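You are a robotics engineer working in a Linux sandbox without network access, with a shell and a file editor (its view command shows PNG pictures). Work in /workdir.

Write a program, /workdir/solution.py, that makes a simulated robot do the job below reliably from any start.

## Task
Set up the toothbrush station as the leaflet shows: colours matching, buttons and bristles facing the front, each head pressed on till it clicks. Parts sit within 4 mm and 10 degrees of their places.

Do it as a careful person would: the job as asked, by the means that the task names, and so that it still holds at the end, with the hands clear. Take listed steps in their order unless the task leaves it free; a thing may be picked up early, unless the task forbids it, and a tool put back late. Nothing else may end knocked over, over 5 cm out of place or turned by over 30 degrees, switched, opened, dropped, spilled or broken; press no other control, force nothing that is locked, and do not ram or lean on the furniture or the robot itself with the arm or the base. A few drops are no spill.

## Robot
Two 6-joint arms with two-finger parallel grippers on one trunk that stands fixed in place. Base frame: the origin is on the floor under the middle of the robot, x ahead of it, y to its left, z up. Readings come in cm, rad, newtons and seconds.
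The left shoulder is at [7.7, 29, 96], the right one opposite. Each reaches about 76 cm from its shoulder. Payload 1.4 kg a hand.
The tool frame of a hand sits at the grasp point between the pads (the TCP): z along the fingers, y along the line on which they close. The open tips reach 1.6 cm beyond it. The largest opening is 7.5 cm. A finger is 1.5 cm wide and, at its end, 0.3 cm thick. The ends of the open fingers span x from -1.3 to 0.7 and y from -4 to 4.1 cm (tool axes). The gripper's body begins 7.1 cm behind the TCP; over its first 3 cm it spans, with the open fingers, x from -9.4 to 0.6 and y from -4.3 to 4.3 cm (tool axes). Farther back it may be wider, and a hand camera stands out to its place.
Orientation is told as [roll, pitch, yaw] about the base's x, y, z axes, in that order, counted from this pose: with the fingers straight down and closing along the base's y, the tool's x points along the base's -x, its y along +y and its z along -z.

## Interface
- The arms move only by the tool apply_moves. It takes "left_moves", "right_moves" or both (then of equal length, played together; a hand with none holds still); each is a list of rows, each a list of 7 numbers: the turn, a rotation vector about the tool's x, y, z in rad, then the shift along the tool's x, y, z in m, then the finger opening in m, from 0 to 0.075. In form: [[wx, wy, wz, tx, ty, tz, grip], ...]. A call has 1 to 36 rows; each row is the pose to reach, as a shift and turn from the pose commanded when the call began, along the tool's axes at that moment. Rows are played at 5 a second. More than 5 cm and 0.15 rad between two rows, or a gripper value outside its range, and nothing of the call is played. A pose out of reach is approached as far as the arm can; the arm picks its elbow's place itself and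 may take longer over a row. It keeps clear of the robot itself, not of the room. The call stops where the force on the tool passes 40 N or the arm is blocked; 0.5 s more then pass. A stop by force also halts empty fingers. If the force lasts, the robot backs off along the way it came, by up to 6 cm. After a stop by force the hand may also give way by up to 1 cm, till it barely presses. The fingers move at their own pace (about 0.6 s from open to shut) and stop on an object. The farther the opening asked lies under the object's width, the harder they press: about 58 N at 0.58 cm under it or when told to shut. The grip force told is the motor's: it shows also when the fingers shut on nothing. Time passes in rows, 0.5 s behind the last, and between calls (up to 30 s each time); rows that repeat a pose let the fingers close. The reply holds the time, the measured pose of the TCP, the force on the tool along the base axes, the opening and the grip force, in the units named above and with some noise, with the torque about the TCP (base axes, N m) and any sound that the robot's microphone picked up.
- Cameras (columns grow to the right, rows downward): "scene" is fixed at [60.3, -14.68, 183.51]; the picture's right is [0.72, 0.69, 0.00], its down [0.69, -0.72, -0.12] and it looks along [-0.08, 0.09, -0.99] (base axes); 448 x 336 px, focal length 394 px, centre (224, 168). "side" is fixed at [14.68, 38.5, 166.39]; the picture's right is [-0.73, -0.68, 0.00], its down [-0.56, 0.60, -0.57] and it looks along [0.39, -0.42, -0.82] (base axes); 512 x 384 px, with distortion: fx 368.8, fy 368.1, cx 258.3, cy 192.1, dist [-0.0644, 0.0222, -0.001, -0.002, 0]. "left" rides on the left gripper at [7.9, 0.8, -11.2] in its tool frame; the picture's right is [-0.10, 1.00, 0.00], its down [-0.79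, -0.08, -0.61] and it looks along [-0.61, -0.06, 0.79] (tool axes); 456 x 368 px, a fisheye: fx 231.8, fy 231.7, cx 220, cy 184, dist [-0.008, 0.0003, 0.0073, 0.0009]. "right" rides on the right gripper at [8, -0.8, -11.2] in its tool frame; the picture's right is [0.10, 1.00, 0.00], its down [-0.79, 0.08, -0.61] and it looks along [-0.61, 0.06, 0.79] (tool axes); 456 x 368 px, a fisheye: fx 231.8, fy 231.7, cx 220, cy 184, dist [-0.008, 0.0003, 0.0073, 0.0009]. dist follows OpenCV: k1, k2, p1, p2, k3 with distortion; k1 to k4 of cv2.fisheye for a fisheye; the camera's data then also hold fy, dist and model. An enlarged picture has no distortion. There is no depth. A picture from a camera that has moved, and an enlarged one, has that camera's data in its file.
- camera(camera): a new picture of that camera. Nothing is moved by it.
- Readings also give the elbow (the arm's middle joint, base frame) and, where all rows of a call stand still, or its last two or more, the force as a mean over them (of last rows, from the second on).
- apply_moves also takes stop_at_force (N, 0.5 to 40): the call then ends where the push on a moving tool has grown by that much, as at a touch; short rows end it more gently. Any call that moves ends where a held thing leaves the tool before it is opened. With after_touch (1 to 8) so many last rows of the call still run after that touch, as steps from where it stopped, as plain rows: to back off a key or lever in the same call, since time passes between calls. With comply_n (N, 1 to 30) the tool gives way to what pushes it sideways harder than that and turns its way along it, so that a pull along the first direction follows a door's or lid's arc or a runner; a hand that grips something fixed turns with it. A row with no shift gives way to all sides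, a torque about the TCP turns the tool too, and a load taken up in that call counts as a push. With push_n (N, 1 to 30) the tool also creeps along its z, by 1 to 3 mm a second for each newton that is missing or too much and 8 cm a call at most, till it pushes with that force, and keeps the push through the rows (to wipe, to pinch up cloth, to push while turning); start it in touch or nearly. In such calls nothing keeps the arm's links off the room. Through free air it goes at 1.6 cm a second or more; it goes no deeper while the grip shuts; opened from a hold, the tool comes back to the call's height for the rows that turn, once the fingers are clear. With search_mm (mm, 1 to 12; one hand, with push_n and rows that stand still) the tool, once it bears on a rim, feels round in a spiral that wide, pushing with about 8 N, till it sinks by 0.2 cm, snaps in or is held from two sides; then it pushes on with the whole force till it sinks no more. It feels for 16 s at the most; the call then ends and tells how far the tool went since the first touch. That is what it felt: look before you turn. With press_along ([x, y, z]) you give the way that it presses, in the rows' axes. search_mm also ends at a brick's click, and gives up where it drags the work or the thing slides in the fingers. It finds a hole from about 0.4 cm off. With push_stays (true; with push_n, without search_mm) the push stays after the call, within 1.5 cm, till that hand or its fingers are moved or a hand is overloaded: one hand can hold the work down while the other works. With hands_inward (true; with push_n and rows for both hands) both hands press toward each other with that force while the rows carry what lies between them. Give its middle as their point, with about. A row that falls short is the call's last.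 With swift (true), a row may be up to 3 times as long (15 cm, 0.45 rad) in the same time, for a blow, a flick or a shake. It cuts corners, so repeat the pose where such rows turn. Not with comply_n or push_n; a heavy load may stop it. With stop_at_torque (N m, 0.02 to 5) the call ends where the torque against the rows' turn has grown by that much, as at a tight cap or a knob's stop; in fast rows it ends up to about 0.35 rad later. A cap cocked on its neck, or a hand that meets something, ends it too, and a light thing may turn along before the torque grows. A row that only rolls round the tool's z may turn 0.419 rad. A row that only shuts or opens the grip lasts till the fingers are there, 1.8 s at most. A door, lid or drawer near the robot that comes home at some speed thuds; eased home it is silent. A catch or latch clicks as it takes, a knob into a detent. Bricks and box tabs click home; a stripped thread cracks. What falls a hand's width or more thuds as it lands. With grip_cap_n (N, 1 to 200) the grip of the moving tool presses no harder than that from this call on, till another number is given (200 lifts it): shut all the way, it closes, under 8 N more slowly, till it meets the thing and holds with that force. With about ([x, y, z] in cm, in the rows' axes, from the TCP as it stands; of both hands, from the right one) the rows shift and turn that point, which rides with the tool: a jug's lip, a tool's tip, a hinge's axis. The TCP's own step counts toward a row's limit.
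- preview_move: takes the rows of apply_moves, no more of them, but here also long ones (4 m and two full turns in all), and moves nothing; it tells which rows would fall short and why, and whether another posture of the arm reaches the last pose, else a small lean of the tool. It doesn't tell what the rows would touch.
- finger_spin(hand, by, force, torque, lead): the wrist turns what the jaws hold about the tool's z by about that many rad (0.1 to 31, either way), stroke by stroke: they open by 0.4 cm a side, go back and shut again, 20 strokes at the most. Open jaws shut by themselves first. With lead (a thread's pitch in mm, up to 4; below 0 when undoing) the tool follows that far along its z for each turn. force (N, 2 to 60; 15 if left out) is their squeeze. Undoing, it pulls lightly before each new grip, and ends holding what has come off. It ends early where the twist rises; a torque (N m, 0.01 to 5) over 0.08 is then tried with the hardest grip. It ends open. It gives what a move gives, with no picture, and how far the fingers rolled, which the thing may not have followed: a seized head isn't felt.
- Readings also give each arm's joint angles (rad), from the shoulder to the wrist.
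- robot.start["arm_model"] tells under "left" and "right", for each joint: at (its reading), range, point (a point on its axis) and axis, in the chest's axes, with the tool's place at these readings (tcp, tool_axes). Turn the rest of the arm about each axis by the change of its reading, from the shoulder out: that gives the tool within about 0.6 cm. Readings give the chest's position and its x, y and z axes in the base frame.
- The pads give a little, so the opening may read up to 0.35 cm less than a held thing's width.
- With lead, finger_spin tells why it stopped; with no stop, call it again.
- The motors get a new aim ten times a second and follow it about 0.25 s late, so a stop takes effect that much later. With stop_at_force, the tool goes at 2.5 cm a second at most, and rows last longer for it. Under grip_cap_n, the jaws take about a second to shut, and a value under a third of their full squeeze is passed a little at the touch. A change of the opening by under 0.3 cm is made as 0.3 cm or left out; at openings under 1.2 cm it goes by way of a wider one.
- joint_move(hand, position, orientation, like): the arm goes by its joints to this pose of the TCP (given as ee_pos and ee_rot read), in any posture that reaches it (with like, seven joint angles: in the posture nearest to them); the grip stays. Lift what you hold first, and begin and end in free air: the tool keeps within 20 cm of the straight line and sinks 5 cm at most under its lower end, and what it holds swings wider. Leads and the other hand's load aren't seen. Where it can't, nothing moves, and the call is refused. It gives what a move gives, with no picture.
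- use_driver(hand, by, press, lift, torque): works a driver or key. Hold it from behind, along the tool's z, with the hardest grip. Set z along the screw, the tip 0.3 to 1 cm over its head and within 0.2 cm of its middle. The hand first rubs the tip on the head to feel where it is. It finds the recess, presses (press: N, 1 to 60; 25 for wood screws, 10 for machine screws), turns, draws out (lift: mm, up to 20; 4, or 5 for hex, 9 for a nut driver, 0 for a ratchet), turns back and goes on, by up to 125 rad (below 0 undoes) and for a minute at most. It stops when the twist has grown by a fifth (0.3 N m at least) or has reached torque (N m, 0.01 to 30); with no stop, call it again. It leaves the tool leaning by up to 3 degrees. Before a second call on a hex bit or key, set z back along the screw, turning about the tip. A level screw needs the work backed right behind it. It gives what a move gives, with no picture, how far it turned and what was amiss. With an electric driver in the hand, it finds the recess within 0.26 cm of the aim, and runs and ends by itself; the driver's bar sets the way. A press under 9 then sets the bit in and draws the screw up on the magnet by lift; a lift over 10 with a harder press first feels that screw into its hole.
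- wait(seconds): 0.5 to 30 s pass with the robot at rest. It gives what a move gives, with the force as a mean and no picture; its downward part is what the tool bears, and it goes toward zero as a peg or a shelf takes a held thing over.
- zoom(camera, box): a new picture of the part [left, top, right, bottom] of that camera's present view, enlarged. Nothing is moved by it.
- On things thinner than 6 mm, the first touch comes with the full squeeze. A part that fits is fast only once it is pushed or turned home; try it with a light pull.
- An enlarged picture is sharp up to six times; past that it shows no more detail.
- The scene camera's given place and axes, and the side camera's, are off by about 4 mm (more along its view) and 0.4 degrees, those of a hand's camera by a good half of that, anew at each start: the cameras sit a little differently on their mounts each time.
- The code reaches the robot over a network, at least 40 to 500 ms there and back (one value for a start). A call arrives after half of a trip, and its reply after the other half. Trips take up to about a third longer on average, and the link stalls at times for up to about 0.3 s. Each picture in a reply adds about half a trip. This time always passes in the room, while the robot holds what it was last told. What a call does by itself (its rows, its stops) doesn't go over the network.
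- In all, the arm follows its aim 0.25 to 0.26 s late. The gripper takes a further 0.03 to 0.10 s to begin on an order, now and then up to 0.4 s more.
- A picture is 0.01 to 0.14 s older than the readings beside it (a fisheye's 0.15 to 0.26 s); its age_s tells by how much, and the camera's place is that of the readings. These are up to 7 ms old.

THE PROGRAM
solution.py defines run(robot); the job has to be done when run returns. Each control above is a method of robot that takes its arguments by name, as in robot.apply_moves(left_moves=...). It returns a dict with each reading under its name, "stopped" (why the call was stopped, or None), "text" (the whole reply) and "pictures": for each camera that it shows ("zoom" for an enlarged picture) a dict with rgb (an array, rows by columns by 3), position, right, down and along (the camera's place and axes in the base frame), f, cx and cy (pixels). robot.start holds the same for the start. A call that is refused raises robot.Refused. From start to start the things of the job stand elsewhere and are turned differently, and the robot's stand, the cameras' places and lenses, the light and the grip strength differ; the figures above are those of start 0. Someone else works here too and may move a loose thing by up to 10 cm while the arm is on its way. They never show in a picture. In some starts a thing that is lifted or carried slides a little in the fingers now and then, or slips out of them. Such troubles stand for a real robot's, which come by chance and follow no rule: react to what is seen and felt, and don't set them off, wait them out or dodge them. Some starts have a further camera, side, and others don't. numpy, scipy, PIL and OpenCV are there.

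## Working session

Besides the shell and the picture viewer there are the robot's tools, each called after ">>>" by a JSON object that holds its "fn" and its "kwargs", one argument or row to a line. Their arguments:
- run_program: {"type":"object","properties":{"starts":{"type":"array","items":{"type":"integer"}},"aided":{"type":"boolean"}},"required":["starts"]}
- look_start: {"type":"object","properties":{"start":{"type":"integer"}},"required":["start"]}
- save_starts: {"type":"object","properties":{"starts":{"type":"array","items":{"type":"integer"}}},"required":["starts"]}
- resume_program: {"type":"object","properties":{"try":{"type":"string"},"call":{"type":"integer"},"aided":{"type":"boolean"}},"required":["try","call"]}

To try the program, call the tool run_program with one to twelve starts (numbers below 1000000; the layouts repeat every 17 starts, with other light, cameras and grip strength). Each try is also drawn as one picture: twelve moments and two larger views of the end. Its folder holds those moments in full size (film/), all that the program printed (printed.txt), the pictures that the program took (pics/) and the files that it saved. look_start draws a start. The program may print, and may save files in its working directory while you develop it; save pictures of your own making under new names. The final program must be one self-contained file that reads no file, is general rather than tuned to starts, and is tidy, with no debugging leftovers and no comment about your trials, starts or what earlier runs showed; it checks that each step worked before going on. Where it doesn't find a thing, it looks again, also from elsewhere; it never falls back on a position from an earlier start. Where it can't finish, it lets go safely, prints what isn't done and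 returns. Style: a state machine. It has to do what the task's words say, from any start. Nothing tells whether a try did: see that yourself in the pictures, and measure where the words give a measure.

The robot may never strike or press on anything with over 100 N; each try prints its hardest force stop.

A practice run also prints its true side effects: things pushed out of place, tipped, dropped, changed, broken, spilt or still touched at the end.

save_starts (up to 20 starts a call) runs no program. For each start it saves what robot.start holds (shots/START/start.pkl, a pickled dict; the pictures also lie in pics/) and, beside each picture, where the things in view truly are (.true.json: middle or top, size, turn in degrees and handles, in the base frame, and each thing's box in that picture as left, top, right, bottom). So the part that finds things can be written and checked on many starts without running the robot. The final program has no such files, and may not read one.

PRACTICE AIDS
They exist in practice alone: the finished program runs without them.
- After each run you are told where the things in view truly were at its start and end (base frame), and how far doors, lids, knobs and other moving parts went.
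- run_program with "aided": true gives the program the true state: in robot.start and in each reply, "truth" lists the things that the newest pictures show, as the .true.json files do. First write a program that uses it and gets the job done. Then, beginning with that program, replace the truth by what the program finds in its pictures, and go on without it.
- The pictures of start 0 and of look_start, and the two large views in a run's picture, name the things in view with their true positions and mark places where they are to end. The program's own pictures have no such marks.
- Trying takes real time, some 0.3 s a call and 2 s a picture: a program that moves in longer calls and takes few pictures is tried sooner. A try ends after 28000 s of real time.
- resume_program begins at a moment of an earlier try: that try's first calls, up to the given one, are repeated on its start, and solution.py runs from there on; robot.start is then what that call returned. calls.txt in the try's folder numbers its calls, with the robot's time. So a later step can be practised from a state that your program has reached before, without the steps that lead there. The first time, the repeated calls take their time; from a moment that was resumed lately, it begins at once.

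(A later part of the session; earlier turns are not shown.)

```bash
cd /workdir; cat x4.py; cat xlib.py; cat lib.py; cat offline.py; cat replay.py; cat r1.py
```

```text
def run(robot):
    w=Worker(robot); W=w.world; P=w.planner; L,R=w.arms['left'],w.arms['right']
    xc,yc=truth_init(w); truth_loose(w,xc)
    w.park(R); calibrate(w,L,4); w.park(L); calibrate(w,R,5)
    def close(arm,pt,r,d,way,names,wide=None):
        way=unit(way); ok=w.view(arm,ball(pt,r/4),d,lambda v:8*norm(v-way),list(W.bodies))
        say('close',ok,names,W.eye(arm).p-pt)
        if wide: w.measure(arm,w.look(arm,ball(pt,wide)),names)
        w.measure(arm,w.look(arm,ball(pt,r)),names)
    b=W.bodies['head 0']; T=lambda z: W.pose('head 0').out(z*EZ)
    close(R,T(3.6),4,13,[1,0,-.2],['head 0'],9)
    close(R,T(3.6),4,13,[0,1,-.1],['head 0'],9); w.measure(R,w.look(R,ball(T(6.4),1.5)),['head 0'])
    close(R,T(6.4),1.5,14,[-.4,0,-1],['head 0'],6)
    close(R,W.middle('teal ring'),1.5,11,[1,.2,-.7],['teal ring'],6)
    close(R,W.middle('timer'),5,13,[1,0,-.3],['timer'])
    close(R,W.middle('beaker'),5,15,[.5,-.3,-.7],['beaker'])
    H=W.pose('yellow handle')
    close(L,H.out(14.5*EZ),2,13,[0,0,-1],['yellow handle'],9)
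    close(L,H.out(5*EZ),5,13,[0,-1,-.3],['yellow handle']); w.park(L)
    home=W.pose('head 0')
    c=P.grasp_costs(R,b,home,True); g=P.ways_to_hold(b,R).hands; c=c.ravel()+np.abs(g.R[:,2,0]-np.sin(np.radians(-40)))*0+abs(heading(g.R[:,:,1])-90)/30+abs(g.R[:,2,2]+np.cos(np.radians(40)))*5
    G=g[c.argmin()]; w.take(R,b,G); H0=R.hand()
    w.measure(R,w.look(R,ball(home.out(1*EZ),2)),['head 0'])
    w.travel(R,R.joints_for(Pose([38,-8,104],aim(70,20))))
    close(L,T(0),1.5,13,[0,-1,.6],['head 0'],6)
    close(L,T(1),3,13,[0,-1,0],['head 0'])
    w.park(L); w.travel(R,R.joints_for(Pose([38,-20,86],aim(40,0)))); w.see(R,['head 0'],1)
    # press the foot on the table
    up=Pose([36,-20,74.6]); w.glide(R,up@b.local.inverse()); w.settle(R,up@b.local.inverse())
    w.glide(R,up.shifted(-.7*EZ)@b.local.inverse(),.2,free=False); q=R.q.copy(); KP=np.array([80,80,80,20,20,20.])
    for F in (2,4,6,9,12,15,12,6,0):
        tool,pts,ax=R.chain(q); J=cross(ax,W.pose('head 0').p-pts)/100
        aims=np.linspace(R.told,q+J@(-F*EZ)/KP,4)[[1,2,3,3,3]]
        w.send(R,R.chain(R.told)[0].inverse()@R.chain(aims)[0]); R.told=aims[-1]; say(F,np.degrees(R.told-q),np.degrees(R.q-q))
        if F in(6,15): w.measure(R,w.look(R,ball(W.pose('station').p,20)),['station','board'])

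LAY={0:(53,-1),4:(53,-1),15:(53,-1),7:(53,-1),1:(48,9),2:(48,9),3:(43,14),5:(43,9),6:(43,9),13:(43,9),8:(58,-1),9:(48,-1),16:(48,-1),10:(48,4),14:(48,4),12:(48,4),11:(53,14)}
def truth_init(rig):
    W=rig.world; tr=rig.robot.start['truth']
    st=[t for t in tr if 'station' in t['name']]
    xc,yc=st[0]['centre'][0]+1,st[0]['centre'][1]
    W.put(Body('table','table',[]),None,Pose([0,0,74.0]),spread([0,0,0.3],0.03))
    def put(n,k,S,T,sp,c=None): W.put(Body(n,k,S,c),'table',T.shifted([0,0,-74]),sp)
    put('station','station',station_shape(COLOURS),Pose([xc-1,yc,78.2]),spread([.3,.3,.02],[.05,.05,.5]))
    put('board','board',board_shape(),Pose([xc,yc,75.2]),spread([.3,.3,.01],[.02,.02,.5]))
    for c,dy in (('pink',21.2),('teal',27.4),('yellow',33.6)): put(c+' handle','handle',handle_shape(c),Pose([xc-8.15,yc+dy,77.0],swing(EZ,EX)),spread([.3,.3,.05],[3,.5,1]),c)
    for c,dx in (('teal',-6),('yellow',0),('pink',6)): put(c+' ring','ring',ring_shape(c),Pose([xc+dx,yc-18.5,76.1]),spread([.3,.3,.05],[1,1,1]),c)
    for i,(a,dx) in enumerate(((4,-6),(-8,0),(10,6))): put('head %d'%i,'head',head_shape(),Pose([xc+dx,yc-25,75.2],yawed(a)),spread([.3,.3,.03],[1,1,5]))
    return xc,yc
    
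def truth_loose(rig,xc):
    W=rig.world
    for t in rig.robot.start['truth']:
        for k,S in(('timer',timer_shape()),('beaker',beaker_shape())):
            if k in t['name']:
                sg=1 if t['centre'][0]>xc else -1; R=turn(sg*np.radians(t['tilt'])*EY)
                W.put(Body(k,k,S),'table',Pose(t['centre']-R[:,2]*LENGTH[k]/2-74*EZ,R),spread([.3,.3,.05],[1,1,1] if t['tilt']<5 else 6))
SIGHT=unit([-0.25,0,0.97])
def viewing(arm,target,R,dist): return Pose(target-R@(arm.mount.p+dist*SIGHT),R)
def ball(c,r): return c+r*np.vstack([np.eye(3),-np.eye(3)])
def calibrate(rig,arm,n=5):
    W=rig.world; C=W.pose('station').p; rng=np.random.default_rng(1); k=0
    while k<n:
        R=aim(rng.uniform(-5,55),rng.uniform(-70,70))@yawed(rng.uniform(-25,25))
        H=viewing(arm,C+[0,arm.sign*rng.uniform(-4,16),0],R,rng.uniform(24,38)); q=arm.joints_for(H)
        if arm.leeway(q)<.1 or H.p[0]<29 or H.p[2]<90 or H.out(arm.mount.p)[2]<91: continue
        rig.travel(arm,q); k+=1
        rig.measure(arm,rig.look(arm,ball(C+[0,arm.sign*8,0],24)),['station','board'],k>2)
import glob,pickle
for f in sorted(glob.glob('/workdir/src/p*.py')): exec(compile(open(f).read(),f,'exec'),globals())
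np.set_printoptions(precision=2,suppress=True,linewidth=200)
from mont import mont
def overlay(pic,matches,k=1.5):
    im=cv2.resize(np.uint8(np.clip(pic.rgb[:,:,::-1]*255,0,255)),None,fx=k,fy=k,interpolation=cv2.INTER_CUBIC)
    for m in matches:
        if len(m.edges)==0: continue
        for u,g in zip(m.px if hasattr(m,'px') else pic.project(m.edges.place),m.good):
            cv2.circle(im,tuple(np.round(((u+.5)*k-.5)*16).astype(int)),14,((0,255,0) if m.ok else (255,255,0)) if g else (0,0,255),-1,cv2.LINE_AA,4)
    return im
from lib import *
import json,time
LAY={0:(53,-1),4:(53,-1),15:(53,-1),7:(53,-1),1:(48,9),2:(48,9),3:(43,14),5:(43,9),6:(43,9),13:(43,9),8:(58,-1),9:(48,-1),16:(48,-1),10:(48,4),14:(48,4),12:(48,4),11:(53,14)}
def truths(n):
    T={}
    for f in glob.glob(f'shots/{n}/pics/*.true.json'):
        for t in json.load(open(f))['things']:
            if 'centre' in t: T[t['name']+str(t['centre'])]=t
    return list(T.values())
def world_of(n):
    s=pickle.load(open(f'shots/{n}/start.pkl','rb')); arms={h:Arm(s,h) for h in('left','right')}; W=World(arms); xc,yc=LAY[n]
    W.put(Body('table','table',[]),None,Pose([0,0,74.0]),spread([0,0,0.3],0.03))
    def put(n,k,S,T,c=None): W.put(Body(n,k,S,c),'table',T.shifted([0,0,-74]),spread(.1,.1))
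    put('station','station',station_shape(COLOURS),Pose([xc-1,yc,78.2])); put('board','board',board_shape(),Pose([xc,yc,75.2]))
    for c,dy in (('pink',21.2),('teal',27.4),('yellow',33.6)): put(c+' handle','handle',handle_shape(c),Pose([xc-8.15,yc+dy,77.0],swing(EZ,EX)),c)
    for c,dx in (('teal',-6),('yellow',0),('pink',6)): put(c+' ring','ring',ring_shape(c),Pose([xc+dx,yc-18.5,76.1]),c)
    for i,(a,dx) in enumerate(((4,-6),(-8,0),(10,6))): put('head %d'%i,'head',head_shape(),Pose([xc+dx,yc-25,75.2],yawed(a)))
    for t in truths(n):
        for k,S in(('timer',timer_shape()),('beaker',beaker_shape())):
            if k in t['name']:
                sg=1 if t['centre'][0]>xc else -1; R=turn(sg*np.radians(t['tilt'])*EY)
                put(k,k,S,Pose(t['centre']-R[:,2]*LENGTH[k]/2,R))
        if 'leaflet' in t['name']:
            R=yawed(t['yaw']+90)@turn(-np.radians(63)*EY); put('leaflet','leaflet',leaflet_shape(),Pose(np.r_[t['centre'][:2],74]+yawed(t['yaw']+90)@[-9.6,0,0],R))
    return W
from lib import *
SHAPES={'station':lambda c:station_shape(COLOURS),'board':lambda c:board_shape(),'handle':handle_shape,'ring':ring_shape,'head':lambda c:head_shape(),'timer':lambda c:timer_shape(),'beaker':lambda c:beaker_shape(),'table':lambda c:[],'leaflet':lambda c:leaflet_shape()}
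_starts={}
def load(run,n):
    d=glob.glob('/workdir/runs/%03d_*'%run)[0]
    if d not in _starts: _starts[d]=pickle.load(open(d+'/start.pkl','rb'))
    side,call,data,snap,truth=pickle.load(open(d+'/s%03d.pkl'%n,'rb'))
    data['rgb']=cv2.imread(d+'/s%03d.png'%n)[:,:,::-1].copy()
    arms={h:Arm(_starts[d],h) for h in('left','right')}; W=World(arms)
    for h,(q,e,o) in snap['arms'].items(): arms[h].q,arms[h].errors,arms[h].opening=q,e,o; arms[h].grip=o
    c=snap['cov'].astype(float); W.cov=(c+c.T)/2; W.slots=snap['slots']
    for name,kind,colour,parent,p,R in snap['bodies']:
        b=Body(name,kind,SHAPES[kind](colour),colour); b.parent,b.local=parent,Pose(p,R); W.bodies[name]=b
    return W,arms[side],data,truth
from replay import *
import sys
run=int(sys.argv[1]); ims=[]
for n in map(int,sys.argv[2:]):
    W,arm,data,_=load(run,n); p=Picture(data,arm.gains); M={}
    for b in sorted(W.bodies.values(),key=lambda b:b.kind not in('station','board')):
        if b.shape:
            e=W.eye(arm); m=W.measure(p,arm,b.name); p.eye=e
            if len(m.edges): m.px=p.project(m.edges.place); M[b.name]=m
    print(n,' '.join('%s:%.2f/%.0f/%d'%(k.replace(' ','_'),m.quality,m.surprise,len(m.edges)) for k,m in M.items())); ims.append(overlay(p,M.values(),1.2))
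mont(ims,'tmp/m.png',3)
```

View /workdir/start0/pics/000_side.png

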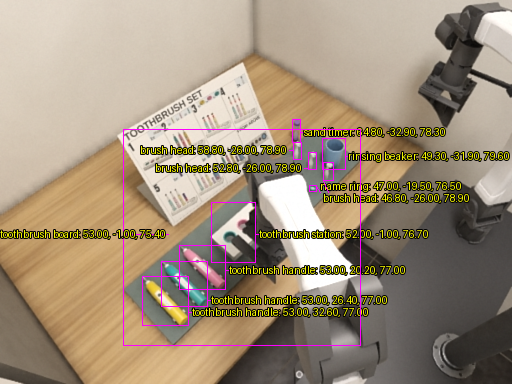

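```bash
cd /workdir; ls runs; ls tmp | head -50; cat x3.py | head -60; cat mont.py; ls runs/012*/ | head -30; grep -n "fit\|lower" runs/012*/log.txt | head
```

```text
002_start12
003_start9
004_start9
005_start0
005_start13
005_start9
006_start2
006_start4
006_start6
007_start0
008_start0
008_start5
009_start5
010_start5
011_start0
012_start9
013_start9
a.png
b.png
m.png
m1.png
m2.png
pnp0.pkl
pnp9.pkl
pnpb0.pkl
pnpb9.pkl
scene.png
side.png
def run(robot):
    w=Worker(robot); W=w.world; P=w.planner; L,R=w.arms['left'],w.arms['right']
    xc,yc=truth_init(w); truth_loose(w,xc)
    w.park(R); calibrate(w,L,5); w.park(L); calibrate(w,R,5); w.park(R)
    B=W.pose('board'); x,y=combinations(np.arange(-19,10,2.),np.arange(-38,39,2.)); spots=B.out(np.c_[x,y,np.where(x<-10,-1.2,0)])
    def true(kind):
        say('TRUTH',[(t['name'][-6:],t['centre'],t['yaw'],t['tilt']) for t in STATE['truth'] if kind in t['name'] and 'centre' in t])
    def job(name,base,local,entry):
        b=W.bodies[name]; goal=lambda: W.pose(base)@local
        tc={'handle':np.where(YAWS==0,0,6+abs(YAWS)*.05),'head':np.where(YAWS==0,0,np.inf)}.get(b.kind,0*YAWS)
        for leg in range(3):
            a,G,stage=P.transfer(b,goal(),tc,spots,entry+1)
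            say('=====',name,a.side,'s%.1f p%.0f y%.0f'%(G.out([0,0,HOLDS[b.kind][2]])[2],np.degrees(np.arctan2(-G.R[2,0],-G.R[2,2])),heading(G.R[:,1])-90),stage and (stage.p,stage.axis))
            o=P.other(a); w.park(o); w.take(a,b,G); say('in hand',(G@b.local).p,np.degrees(turn_of((G@b.local).R)))
            if stage is not None:
                H=lambda h: stage.shifted(h*EZ)@b.local.inverse()
                w.travel(a,a.joints_for(H(LIFT))); w.see(a,[name],4); w.glide(a,H(.5)); w.glide(a,H(-.1),.3,stop_at_force=5,free=False); w.release(a,b); w.see(a,[name],2); true(b.kind); w.stay(a,10); w.see(a,[name],2); true(b.kind)
                continue
            c=P.stance_cost(a,b,goal()@Pose(R=yawed(YAWS))@b.local.inverse(),HOLDS[b.kind][3]+RELEASE,entry+1)+tc; Y=Pose(R=yawed(YAWS[c.argmin()])); say('yaw',YAWS[c.argmin()],c.min())
            H=lambda h: (goal()@Y).shifted(h*EZ)@b.local.inverse()
            w.travel(a,a.joints_for(H(entry+1)))
            pt=goal().p+(entry+.5)*EZ; ok=w.watch(a,pt,2,[name,base]); say('watch',ok,W.eye(o).p-pt)
            def both(h):
                for arm in (a,o) if ok else (a,):
                    w.measure(arm,w.look(arm,np.vstack([ball(pt,4),W.pose(name).out(b.skin)])),[name,base])
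                say('miss',10*(W.pose(name).p-goal().p),'doubt %.2f'%(10*W.doubt(name,base,pt)),'tilt',W.pose(name).axis)
            both(1); w.glide(a,H(entry+.35),.4); w.settle(a,H(entry+.35),.05,2); both(0); true(b.kind); w.settle(a,H(entry+.3),.05,3)
            say('miss',10*(W.pose(name).p-goal().p))
            r=w.glide(a,H(-.4 if b.kind!='head' else -.0),.3,stop_at_force=8,free=False); both(0); true(b.kind)
            if b.kind=='head':
                r=w.stay(a,25,push_n=25,press_along=(a.hand().R.T@-EZ).tolist()); say(r['text']); w.anchor(a); both(0); true(b.kind)
            w.release(a,b); both(0); true(b.kind); w.glide(a,a.hand().shifted(3*EZ)); return
    St=lambda s: Pose(s-2.0*EZ)
    job('yellow handle','station',St(SOCKETS[2]),2.1)
    job('yellow ring','yellow handle',Pose(SHOULDER*EZ),2.8)
    job('head 1','yellow handle',Pose(COLLAR_TOP*EZ),2.0)
    job('timer','station',St(WELLS['timer']),2.1)
    job('beaker','station',St(WELLS['beaker']),2.1)
import sys,cv2,numpy as np,os
def mont(files,out,cols=3,scale=1.0,label=True):
    ims=[cv2.imread(f) if isinstance(f,str) else f for f in files]
    h=max(i.shape[0] for i in ims);w=max(i.shape[1] for i in ims)
    T=[]
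    for f,i in zip(files,ims):
        t=np.zeros((h,w,3),np.uint8);t[:i.shape[0],:i.shape[1]]=i
        t=cv2.resize(t,None,fx=scale,fy=scale,interpolation=cv2.INTER_CUBIC if scale>1 else cv2.INTER_AREA)
        if label and isinstance(f,str): cv2.putText(t,os.path.basename(f)[:-4],(3,14),0,0.5,(0,0,255),1)
        T.append(t)
    while len(T)%cols:T.append(T[0]*0)
    cv2.imwrite(out,np.vstack([np.hstack(T[r:r+cols]) for r in range(0,len(T),cols)]))
if __name__=='__main__':
    mont(sys.argv[4:],sys.argv[1],int(sys.argv[2]),float(sys.argv[3]))
calls.txt
film
film.png
log.txt
pics
printed.txt
s001.pkl
s001.png
s002.pkl
s002.png
s003.pkl
s003.png
s004.pkl
s004.png
s005.pkl
s005.png
s006.pkl
s006.png
s007.pkl
s007.png
s008.pkl
s008.png
s009.pkl
s009.png
s010.pkl
s010.png
s011.pkl
s011.png
s012.pkl
s012.png
```

```bash
cd /workdir; grep -n "class Worker" -A175 solution.py | head -260
```

```text
1405:class Worker(Rig):
1406-    """Takes parts and puts them down."""
1407-
1408-    def take(self, arm, body, grasp):
1409-        world, name = self.world, body.name
1410-        width, spare = HOLDS[body.kind][3:]
1411-
1412-        def hand(back=0.0):
1413-            return world.pose(name) @ grasp @ Pose(-back * EZ)
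1414-        self.travel(arm, arm.joints_for(hand(BACK_OFF)), width + spare)
1415-        if not self.see(arm, [name], 2.0)[name].ok:
1416-            raise Setback("the %s is not where it was" % name)
1417-        self.glide(arm, hand(BACK_OFF - 1))
1418-        if self.glide(arm, hand(), stop_at_force=12)["stopped"]:
1419-            raise Setback("the hand met something beside the %s" % name)
1420-        self.see(arm, [name], 1.0)
1421-        self.settle(arm, hand(), 0.07, 2)
1422-        self.set_grip(arm, 0.0, GRIP_FORCE[body.kind])
1423-        self.attach(arm, body)
1424-        self.glide(arm, arm.hand().shifted(LIFT * EZ), 0.7)
1425-        self.see(arm, [name])
1426-
1427-    def attach(self, arm, body):
1428-        """The fingers have shut on a part: it rides with the hand, centred between them."""
1429-        world = self.world
1430-        world.hand_over(body.name, arm.side)
1431-        world.loosen(body.name, spread([0.03, 0.3, 0.03], [2, 1.0, 2])
1432-                     + spread(0, [0, 0, 3], body.local.R))
1433-        ends = np.array([-1, 1]) * max(body.middle[2], 1.5)
1434-
1435-        def model():
1436-            points = body.local.out(body.middle + along(ends, EZ))
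1437-            A = np.zeros((2, len(world.cov)))
1438-            A[:, world.slots[body.name]] = [lever(points.mean(0), point)[1] for point in points]
1439-            return points[:, 1], A
1440-        world.update(model, np.eye(2) / 0.03 ** 2, np.zeros(2))
1441-
1442-    def watch(self, arm, point, radius, names):
1443-        """Has the other hand's camera look across the working hand's line of sight."""
1444-        other, world = self.planner.other(arm), self.world
1445-        sight = unit(square_to(point - world.eye(arm).p, EZ))
1446-        points = point + radius * np.vstack([np.eye(3), -np.eye(3)]) / 3
1447-        return self.view(other, points, 17, lambda way: 2 * (way @ sight) ** 2 + 3 * (way[:, 2] + 0.4) ** 2,
1448-                         names)
1449-
1450-    def release(self, arm, body):
1451-        world = self.world
1452-        self.set_grip(arm, HOLDS[body.kind][3] + RELEASE)
1453-        world.hand_over(body.name, "station")
1454-        world.loosen(body.name, spread(0.15, 2.0))
1455-        self.glide(arm, arm.hand() @ Pose(-BACK_OFF * EZ))
1456-
1457-
1458-LAY={0:(53,-1),4:(53,-1),15:(53,-1),7:(53,-1),1:(48,9),2:(48,9),3:(43,14),5:(43,9),6:(43,9),13:(43,9),8:(58,-1),9:(48,-1),16:(48,-1),10:(48,4),14:(48,4),12:(48,4),11:(53,14)}
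1459-def truth_init(rig):
1460-    W=rig.world; tr=rig.robot.start['truth']
1461-    st=[t for t in tr if 'station' in t['name']]
1462-    xc,yc=st[0]['centre'][0]+1,st[0]['centre'][1]
1463-    W.put(Body('table','table',[]),None,Pose([0,0,74.0]),spread([0,0,0.3],0.03))
1464-    def put(n,k,S,T,sp,c=None): W.put(Body(n,k,S,c),'table',T.shifted([0,0,-74]),sp)
1465-    put('station','station',station_shape(COLOURS),Pose([xc-1,yc,78.2]),spread([.3,.3,.02],[.05,.05,.5]))
1466-    put('board','board',board_shape(),Pose([xc,yc,75.2]),spread([.3,.3,.01],[.02,.02,.5]))
1467-    for c,dy in (('pink',21.2),('teal',27.4),('yellow',33.6)): put(c+' handle','handle',handle_shape(c),Pose([xc-8.15,yc+dy,77.0],swing(EZ,EX)),spread([.3,.3,.05],[3,.5,1]),c)
1468-    for c,dx in (('teal',-6),('yellow',0),('pink',6)): put(c+' ring','ring',ring_shape(c),Pose([xc+dx,yc-18.5,76.1]),spread([.3,.3,.05],[1,1,1]),c)
1469-    for i,(a,dx) in enumerate(((4,-6),(-8,0),(10,6))): put('head %d'%i,'head',head_shape(),Pose([xc+dx,yc-25,75.2],yawed(a)),spread([.3,.3,.03],[1,1,5]))
1470-    return xc,yc
1471-    
1472-def truth_loose(rig,xc):
1473-    W=rig.world
1474-    for t in rig.robot.start['truth']:
1475-        for k,S in(('timer',timer_shape()),('beaker',beaker_shape())):
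1476-            if k in t['name']:
1477-                sg=1 if t['centre'][0]>xc else -1; R=turn(sg*np.radians(t['tilt'])*EY)
1478-                W.put(Body(k,k,S),'table',Pose(t['centre']-R[:,2]*LENGTH[k]/2-74*EZ,R),spread([.3,.3,.05],[1,1,1] if t['tilt']<5 else 6))
1479-SIGHT=unit([-0.25,0,0.97])
1480-def viewing(arm,target,R,dist): return Pose(target-R@(arm.mount.p+dist*SIGHT),R)
1481-def ball(c,r): return c+r*np.vstack([np.eye(3),-np.eye(3)])
1482-def calibrate(rig,arm,n=5):
1483-    W=rig.world; C=W.pose('station').p; rng=np.random.default_rng(1); k=0
1484-    while k<n:
1485-        R=aim(rng.uniform(-5,55),rng.uniform(-70,70))@yawed(rng.uniform(-25,25))
1486-        H=viewing(arm,C+[0,arm.sign*rng.uniform(-4,16),0],R,rng.uniform(24,38)); q=arm.joints_for(H)
1487-        if arm.leeway(q)<.1 or H.p[0]<29 or H.p[2]<90 or H.out(arm.mount.p)[2]<91: continue
1488-        rig.travel(arm,q); k+=1
1489-        rig.measure(arm,rig.look(arm,ball(C+[0,arm.sign*8,0],24)),['station','board'],k>2)
1490-
1491-def run(robot):
1492-    w=Worker(robot); W=w.world; P=w.planner; L,R=w.arms['left'],w.arms['right']
1493-    xc,yc=truth_init(w); truth_loose(w,xc)
1494-    w.park(R); calibrate(w,L,4); w.park(L); calibrate(w,R,5)
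1495-    def close(arm,pt,r,d,way,names,wide=None):
1496-        way=unit(way); ok=w.view(arm,ball(pt,r/4),d,lambda v:8*norm(v-way),list(W.bodies))
1497-        say('close',ok,names,W.eye(arm).p-pt)
1498-        if wide: w.measure(arm,w.look(arm,ball(pt,wide)),names)
1499-        w.measure(arm,w.look(arm,ball(pt,r)),names)
1500-    b=W.bodies['head 0']; T=lambda z: W.pose('head 0').out(z*EZ)
1501-    close(R,T(3.6),4,13,[1,0,-.2],['head 0'],9)
1502-    close(R,T(3.6),4,13,[0,1,-.1],['head 0'],9); w.measure(R,w.look(R,ball(T(6.4),1.5)),['head 0'])
1503-    close(R,T(6.4),1.5,14,[-.4,0,-1],['head 0'],6)
1504-    close(R,W.middle('teal ring'),1.5,11,[1,.2,-.7],['teal ring'],6)
1505-    close(R,W.middle('timer'),5,13,[1,0,-.3],['timer'])
1506-    close(R,W.middle('beaker'),5,15,[.5,-.3,-.7],['beaker'])
1507-    H=W.pose('yellow handle')
1508-    close(L,H.out(14.5*EZ),2,13,[0,0,-1],['yellow handle'],9)
1509-    close(L,H.out(5*EZ),5,13,[0,-1,-.3],['yellow handle']); w.park(L)
1510-    home=W.pose('head 0')
1511-    c=P.grasp_costs(R,b,home,True); g=P.ways_to_hold(b,R).hands; c=c.ravel()+np.abs(g.R[:,2,0]-np.sin(np.radians(-40)))*0+abs(heading(g.R[:,:,1])-90)/30+abs(g.R[:,2,2]+np.cos(np.radians(40)))*5
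1512-    G=g[c.argmin()]; w.take(R,b,G); H0=R.hand()
1513-    w.measure(R,w.look(R,ball(home.out(1*EZ),2)),['head 0'])
1514-    w.travel(R,R.joints_for(Pose([38,-8,104],aim(70,20))))
1515-    close(L,T(0),1.5,13,[0,-1,.6],['head 0'],6)
1516-    close(L,T(1),3,13,[0,-1,0],['head 0'])
1517-    w.park(L); w.travel(R,R.joints_for(Pose([38,-20,86],aim(40,0)))); w.see(R,['head 0'],1)
1518-    # press the foot on the table
1519-    up=Pose([36,-20,74.6]); w.glide(R,up@b.local.inverse()); w.settle(R,up@b.local.inverse())
1520-    w.glide(R,up.shifted(-.7*EZ)@b.local.inverse(),.2,free=False); q=R.q.copy(); KP=np.array([80,80,80,20,20,20.])
1521-    for F in (2,4,6,9,12,15,12,6,0):
1522-        tool,pts,ax=R.chain(q); J=cross(ax,W.pose('head 0').p-pts)/100
1523-        aims=np.linspace(R.told,q+J@(-F*EZ)/KP,4)[[1,2,3,3,3]]
1524-        w.send(R,R.chain(R.told)[0].inverse()@R.chain(aims)[0]); R.told=aims[-1]; say(F,np.degrees(R.told-q),np.degrees(R.q-q))
1525-        if F in(6,15): w.measure(R,w.look(R,ball(W.pose('station').p,20)),['station','board'])
1526-
1527-
1528-import pickle,time,traceback
1529-np.set_printoptions(precision=2,suppress=True,linewidth=250)
1530-LOG=open('log.txt','w'); STATE={'call':0,'pic':0,'truth':None,'t0':time.time(),'data':None}
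1531-def say(*a): print(*a,file=LOG,flush=True)
1532-class Tap:
1533-    def __init__(s,r): s.r=r; s.start=r.start; s.Refused=r.Refused
1534-    def __getattr__(s,k):
1535-        def f(**kw):
1536-            r=getattr(s.r,k)(**kw); STATE['call']+=1
1537-            if 'truth' in r and r.get('pictures'): STATE['truth']=r['truth']
1538-            if k=='zoom': STATE['data']=r['pictures']['zoom']
1539-            if k in('apply_moves','wait'):
1540-                h='left' if 'left_moves' in kw else 'right'; rows=kw.get(h+'_moves',[[0]*7])
1541-                extra={a:b for a,b in r.items() if not a.startswith(('left_','right_','chest','stopped in')) and 'allow a turn' not in a and a not in('t','text','pictures','stopped','truth')}
1542-                say('  #%d t%.0f %s n%d d%.2f g%.2f'%(STATE['call'],r['t'],h[0],len(rows),100*norm(np.array(rows[-1][3:6])),100*rows[-1][6]),{a:b for a,b in kw.items() if 'moves' not in a} or '',np.array(r[h+'_ee_pos']),'F',np.array(r[h+'_force']),'op',r[h+'_opening'],r[h+'_grasp_force'],('STOP '+r['stopped'][:75]) if r['stopped'] else '',extra or '')
1543-            return r
1544-        return f
1545-def snapshot(W):
1546-    return dict(arms={h:(a.q.copy(),a.errors.copy(),a.opening) for h,a in W.arms.items()},cov=W.cov.astype(np.float32),slots=dict(W.slots),bodies=[(b.name,b.kind,b.colour,b.parent,b.local.p.copy(),b.local.R.copy()) for b in W.bodies.values()])
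1547-_wm=World.measure
1548-def _measure(self,picture,arm,name,*a,**k):
1549-    e=self.eye(arm); m=_wm(self,picture,arm,name,*a,**k); e2=picture.eye; picture.eye=e
1550-    if len(m.edges): m.px=picture.project(m.edges.place)
1551-    picture.eye=e2; return m
1552-World.measure=_measure
1553-_look=Rig.look
1554-def _l(self,arm,points):
1555-    p=_look(self,arm,points); STATE['pic']+=1; p.number=STATE['pic']
1556-    d={k:v for k,v in STATE['data'].items() if k!='rgb'}
1557-    pickle.dump((arm.side,STATE['call'],d,snapshot(self.world),STATE['truth']),open('s%03d.pkl'%p.number,'wb')); cv2.imwrite('s%03d.png'%p.number,STATE['data']['rgb'][:,:,::-1])
1558-    return p
1559-Rig.look=_l
1560-_rm=Rig.measure
1561-def _m(self,arm,p,names,*a,**k):
1562-    W=self.world; before=arm.hand(); mid={n:W.middle(n)-W.pose('station').p for n in names if n in W.bodies and 'station' in W.bodies}
1563-    M=_rm(self,arm,p,names,*a,**k); d=before.to(arm.hand())
1564-    say('v%03d #%d'%(p.number,STATE['call']),arm.side[0],'f%d'%p.f,'hand %.2f %.2f'%(norm(d[:3]),np.degrees(norm(d[3:]))),' '.join('%s%s:%.2f/%.0f/%d'%('*'*(n in names),n.replace(' ','_'),m.quality,m.surprise,len(m.edges)) for n,m in M.items() if len(m.edges) or n in names),' '.join('%s d%s'%(n[:9],10*(W.middle(n)-W.pose('station').p-c)) for n,c in mid.items() if n in W.bodies and n not in('station','board')))
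1565-    im=cv2.resize(np.uint8(np.clip(p.rgb[:,:,::-1]*255,0,255)),None,fx=1.5,fy=1.5,interpolation=cv2.INTER_CUBIC)
1566-    for m in M.values():
1567-        for u,g in zip(getattr(m,'px',()),m.good):
1568-            cv2.circle(im,tuple(np.round(((u+.5)*1.5-.5)*16).astype(int)),16,((0,255,0) if m.ok else (255,255,0)) if g else (0,0,255),-1,cv2.LINE_AA,4)
1569-    cv2.imwrite('v%03d.jpg'%p.number,im); return M
1570-Rig.measure=_m
1571-_send=Rig.send; FORCES=[]
1572-def _s(self,arm,rows,**how):
1573-    cmd=arm.solve(arm.chain(arm.told)[0]@rows[-1]); r=_send(self,arm,rows,**how); h=arm.side
1574-    FORCES.append((STATE['call'],h,cmd,arm.q.copy(),r[h+'_force'],r.get(h+'_mean force'),r[h+'_torque'],r['stopped'])); return r
1575-Rig.send=_s
1576-_run=run
1577-def run(robot):
1578-    pickle.dump(dict(robot.start),open('start.pkl','wb'))
1579-    try: _run(Tap(robot))
1580-    except Exception: say(traceback.format_exc()); raise
```

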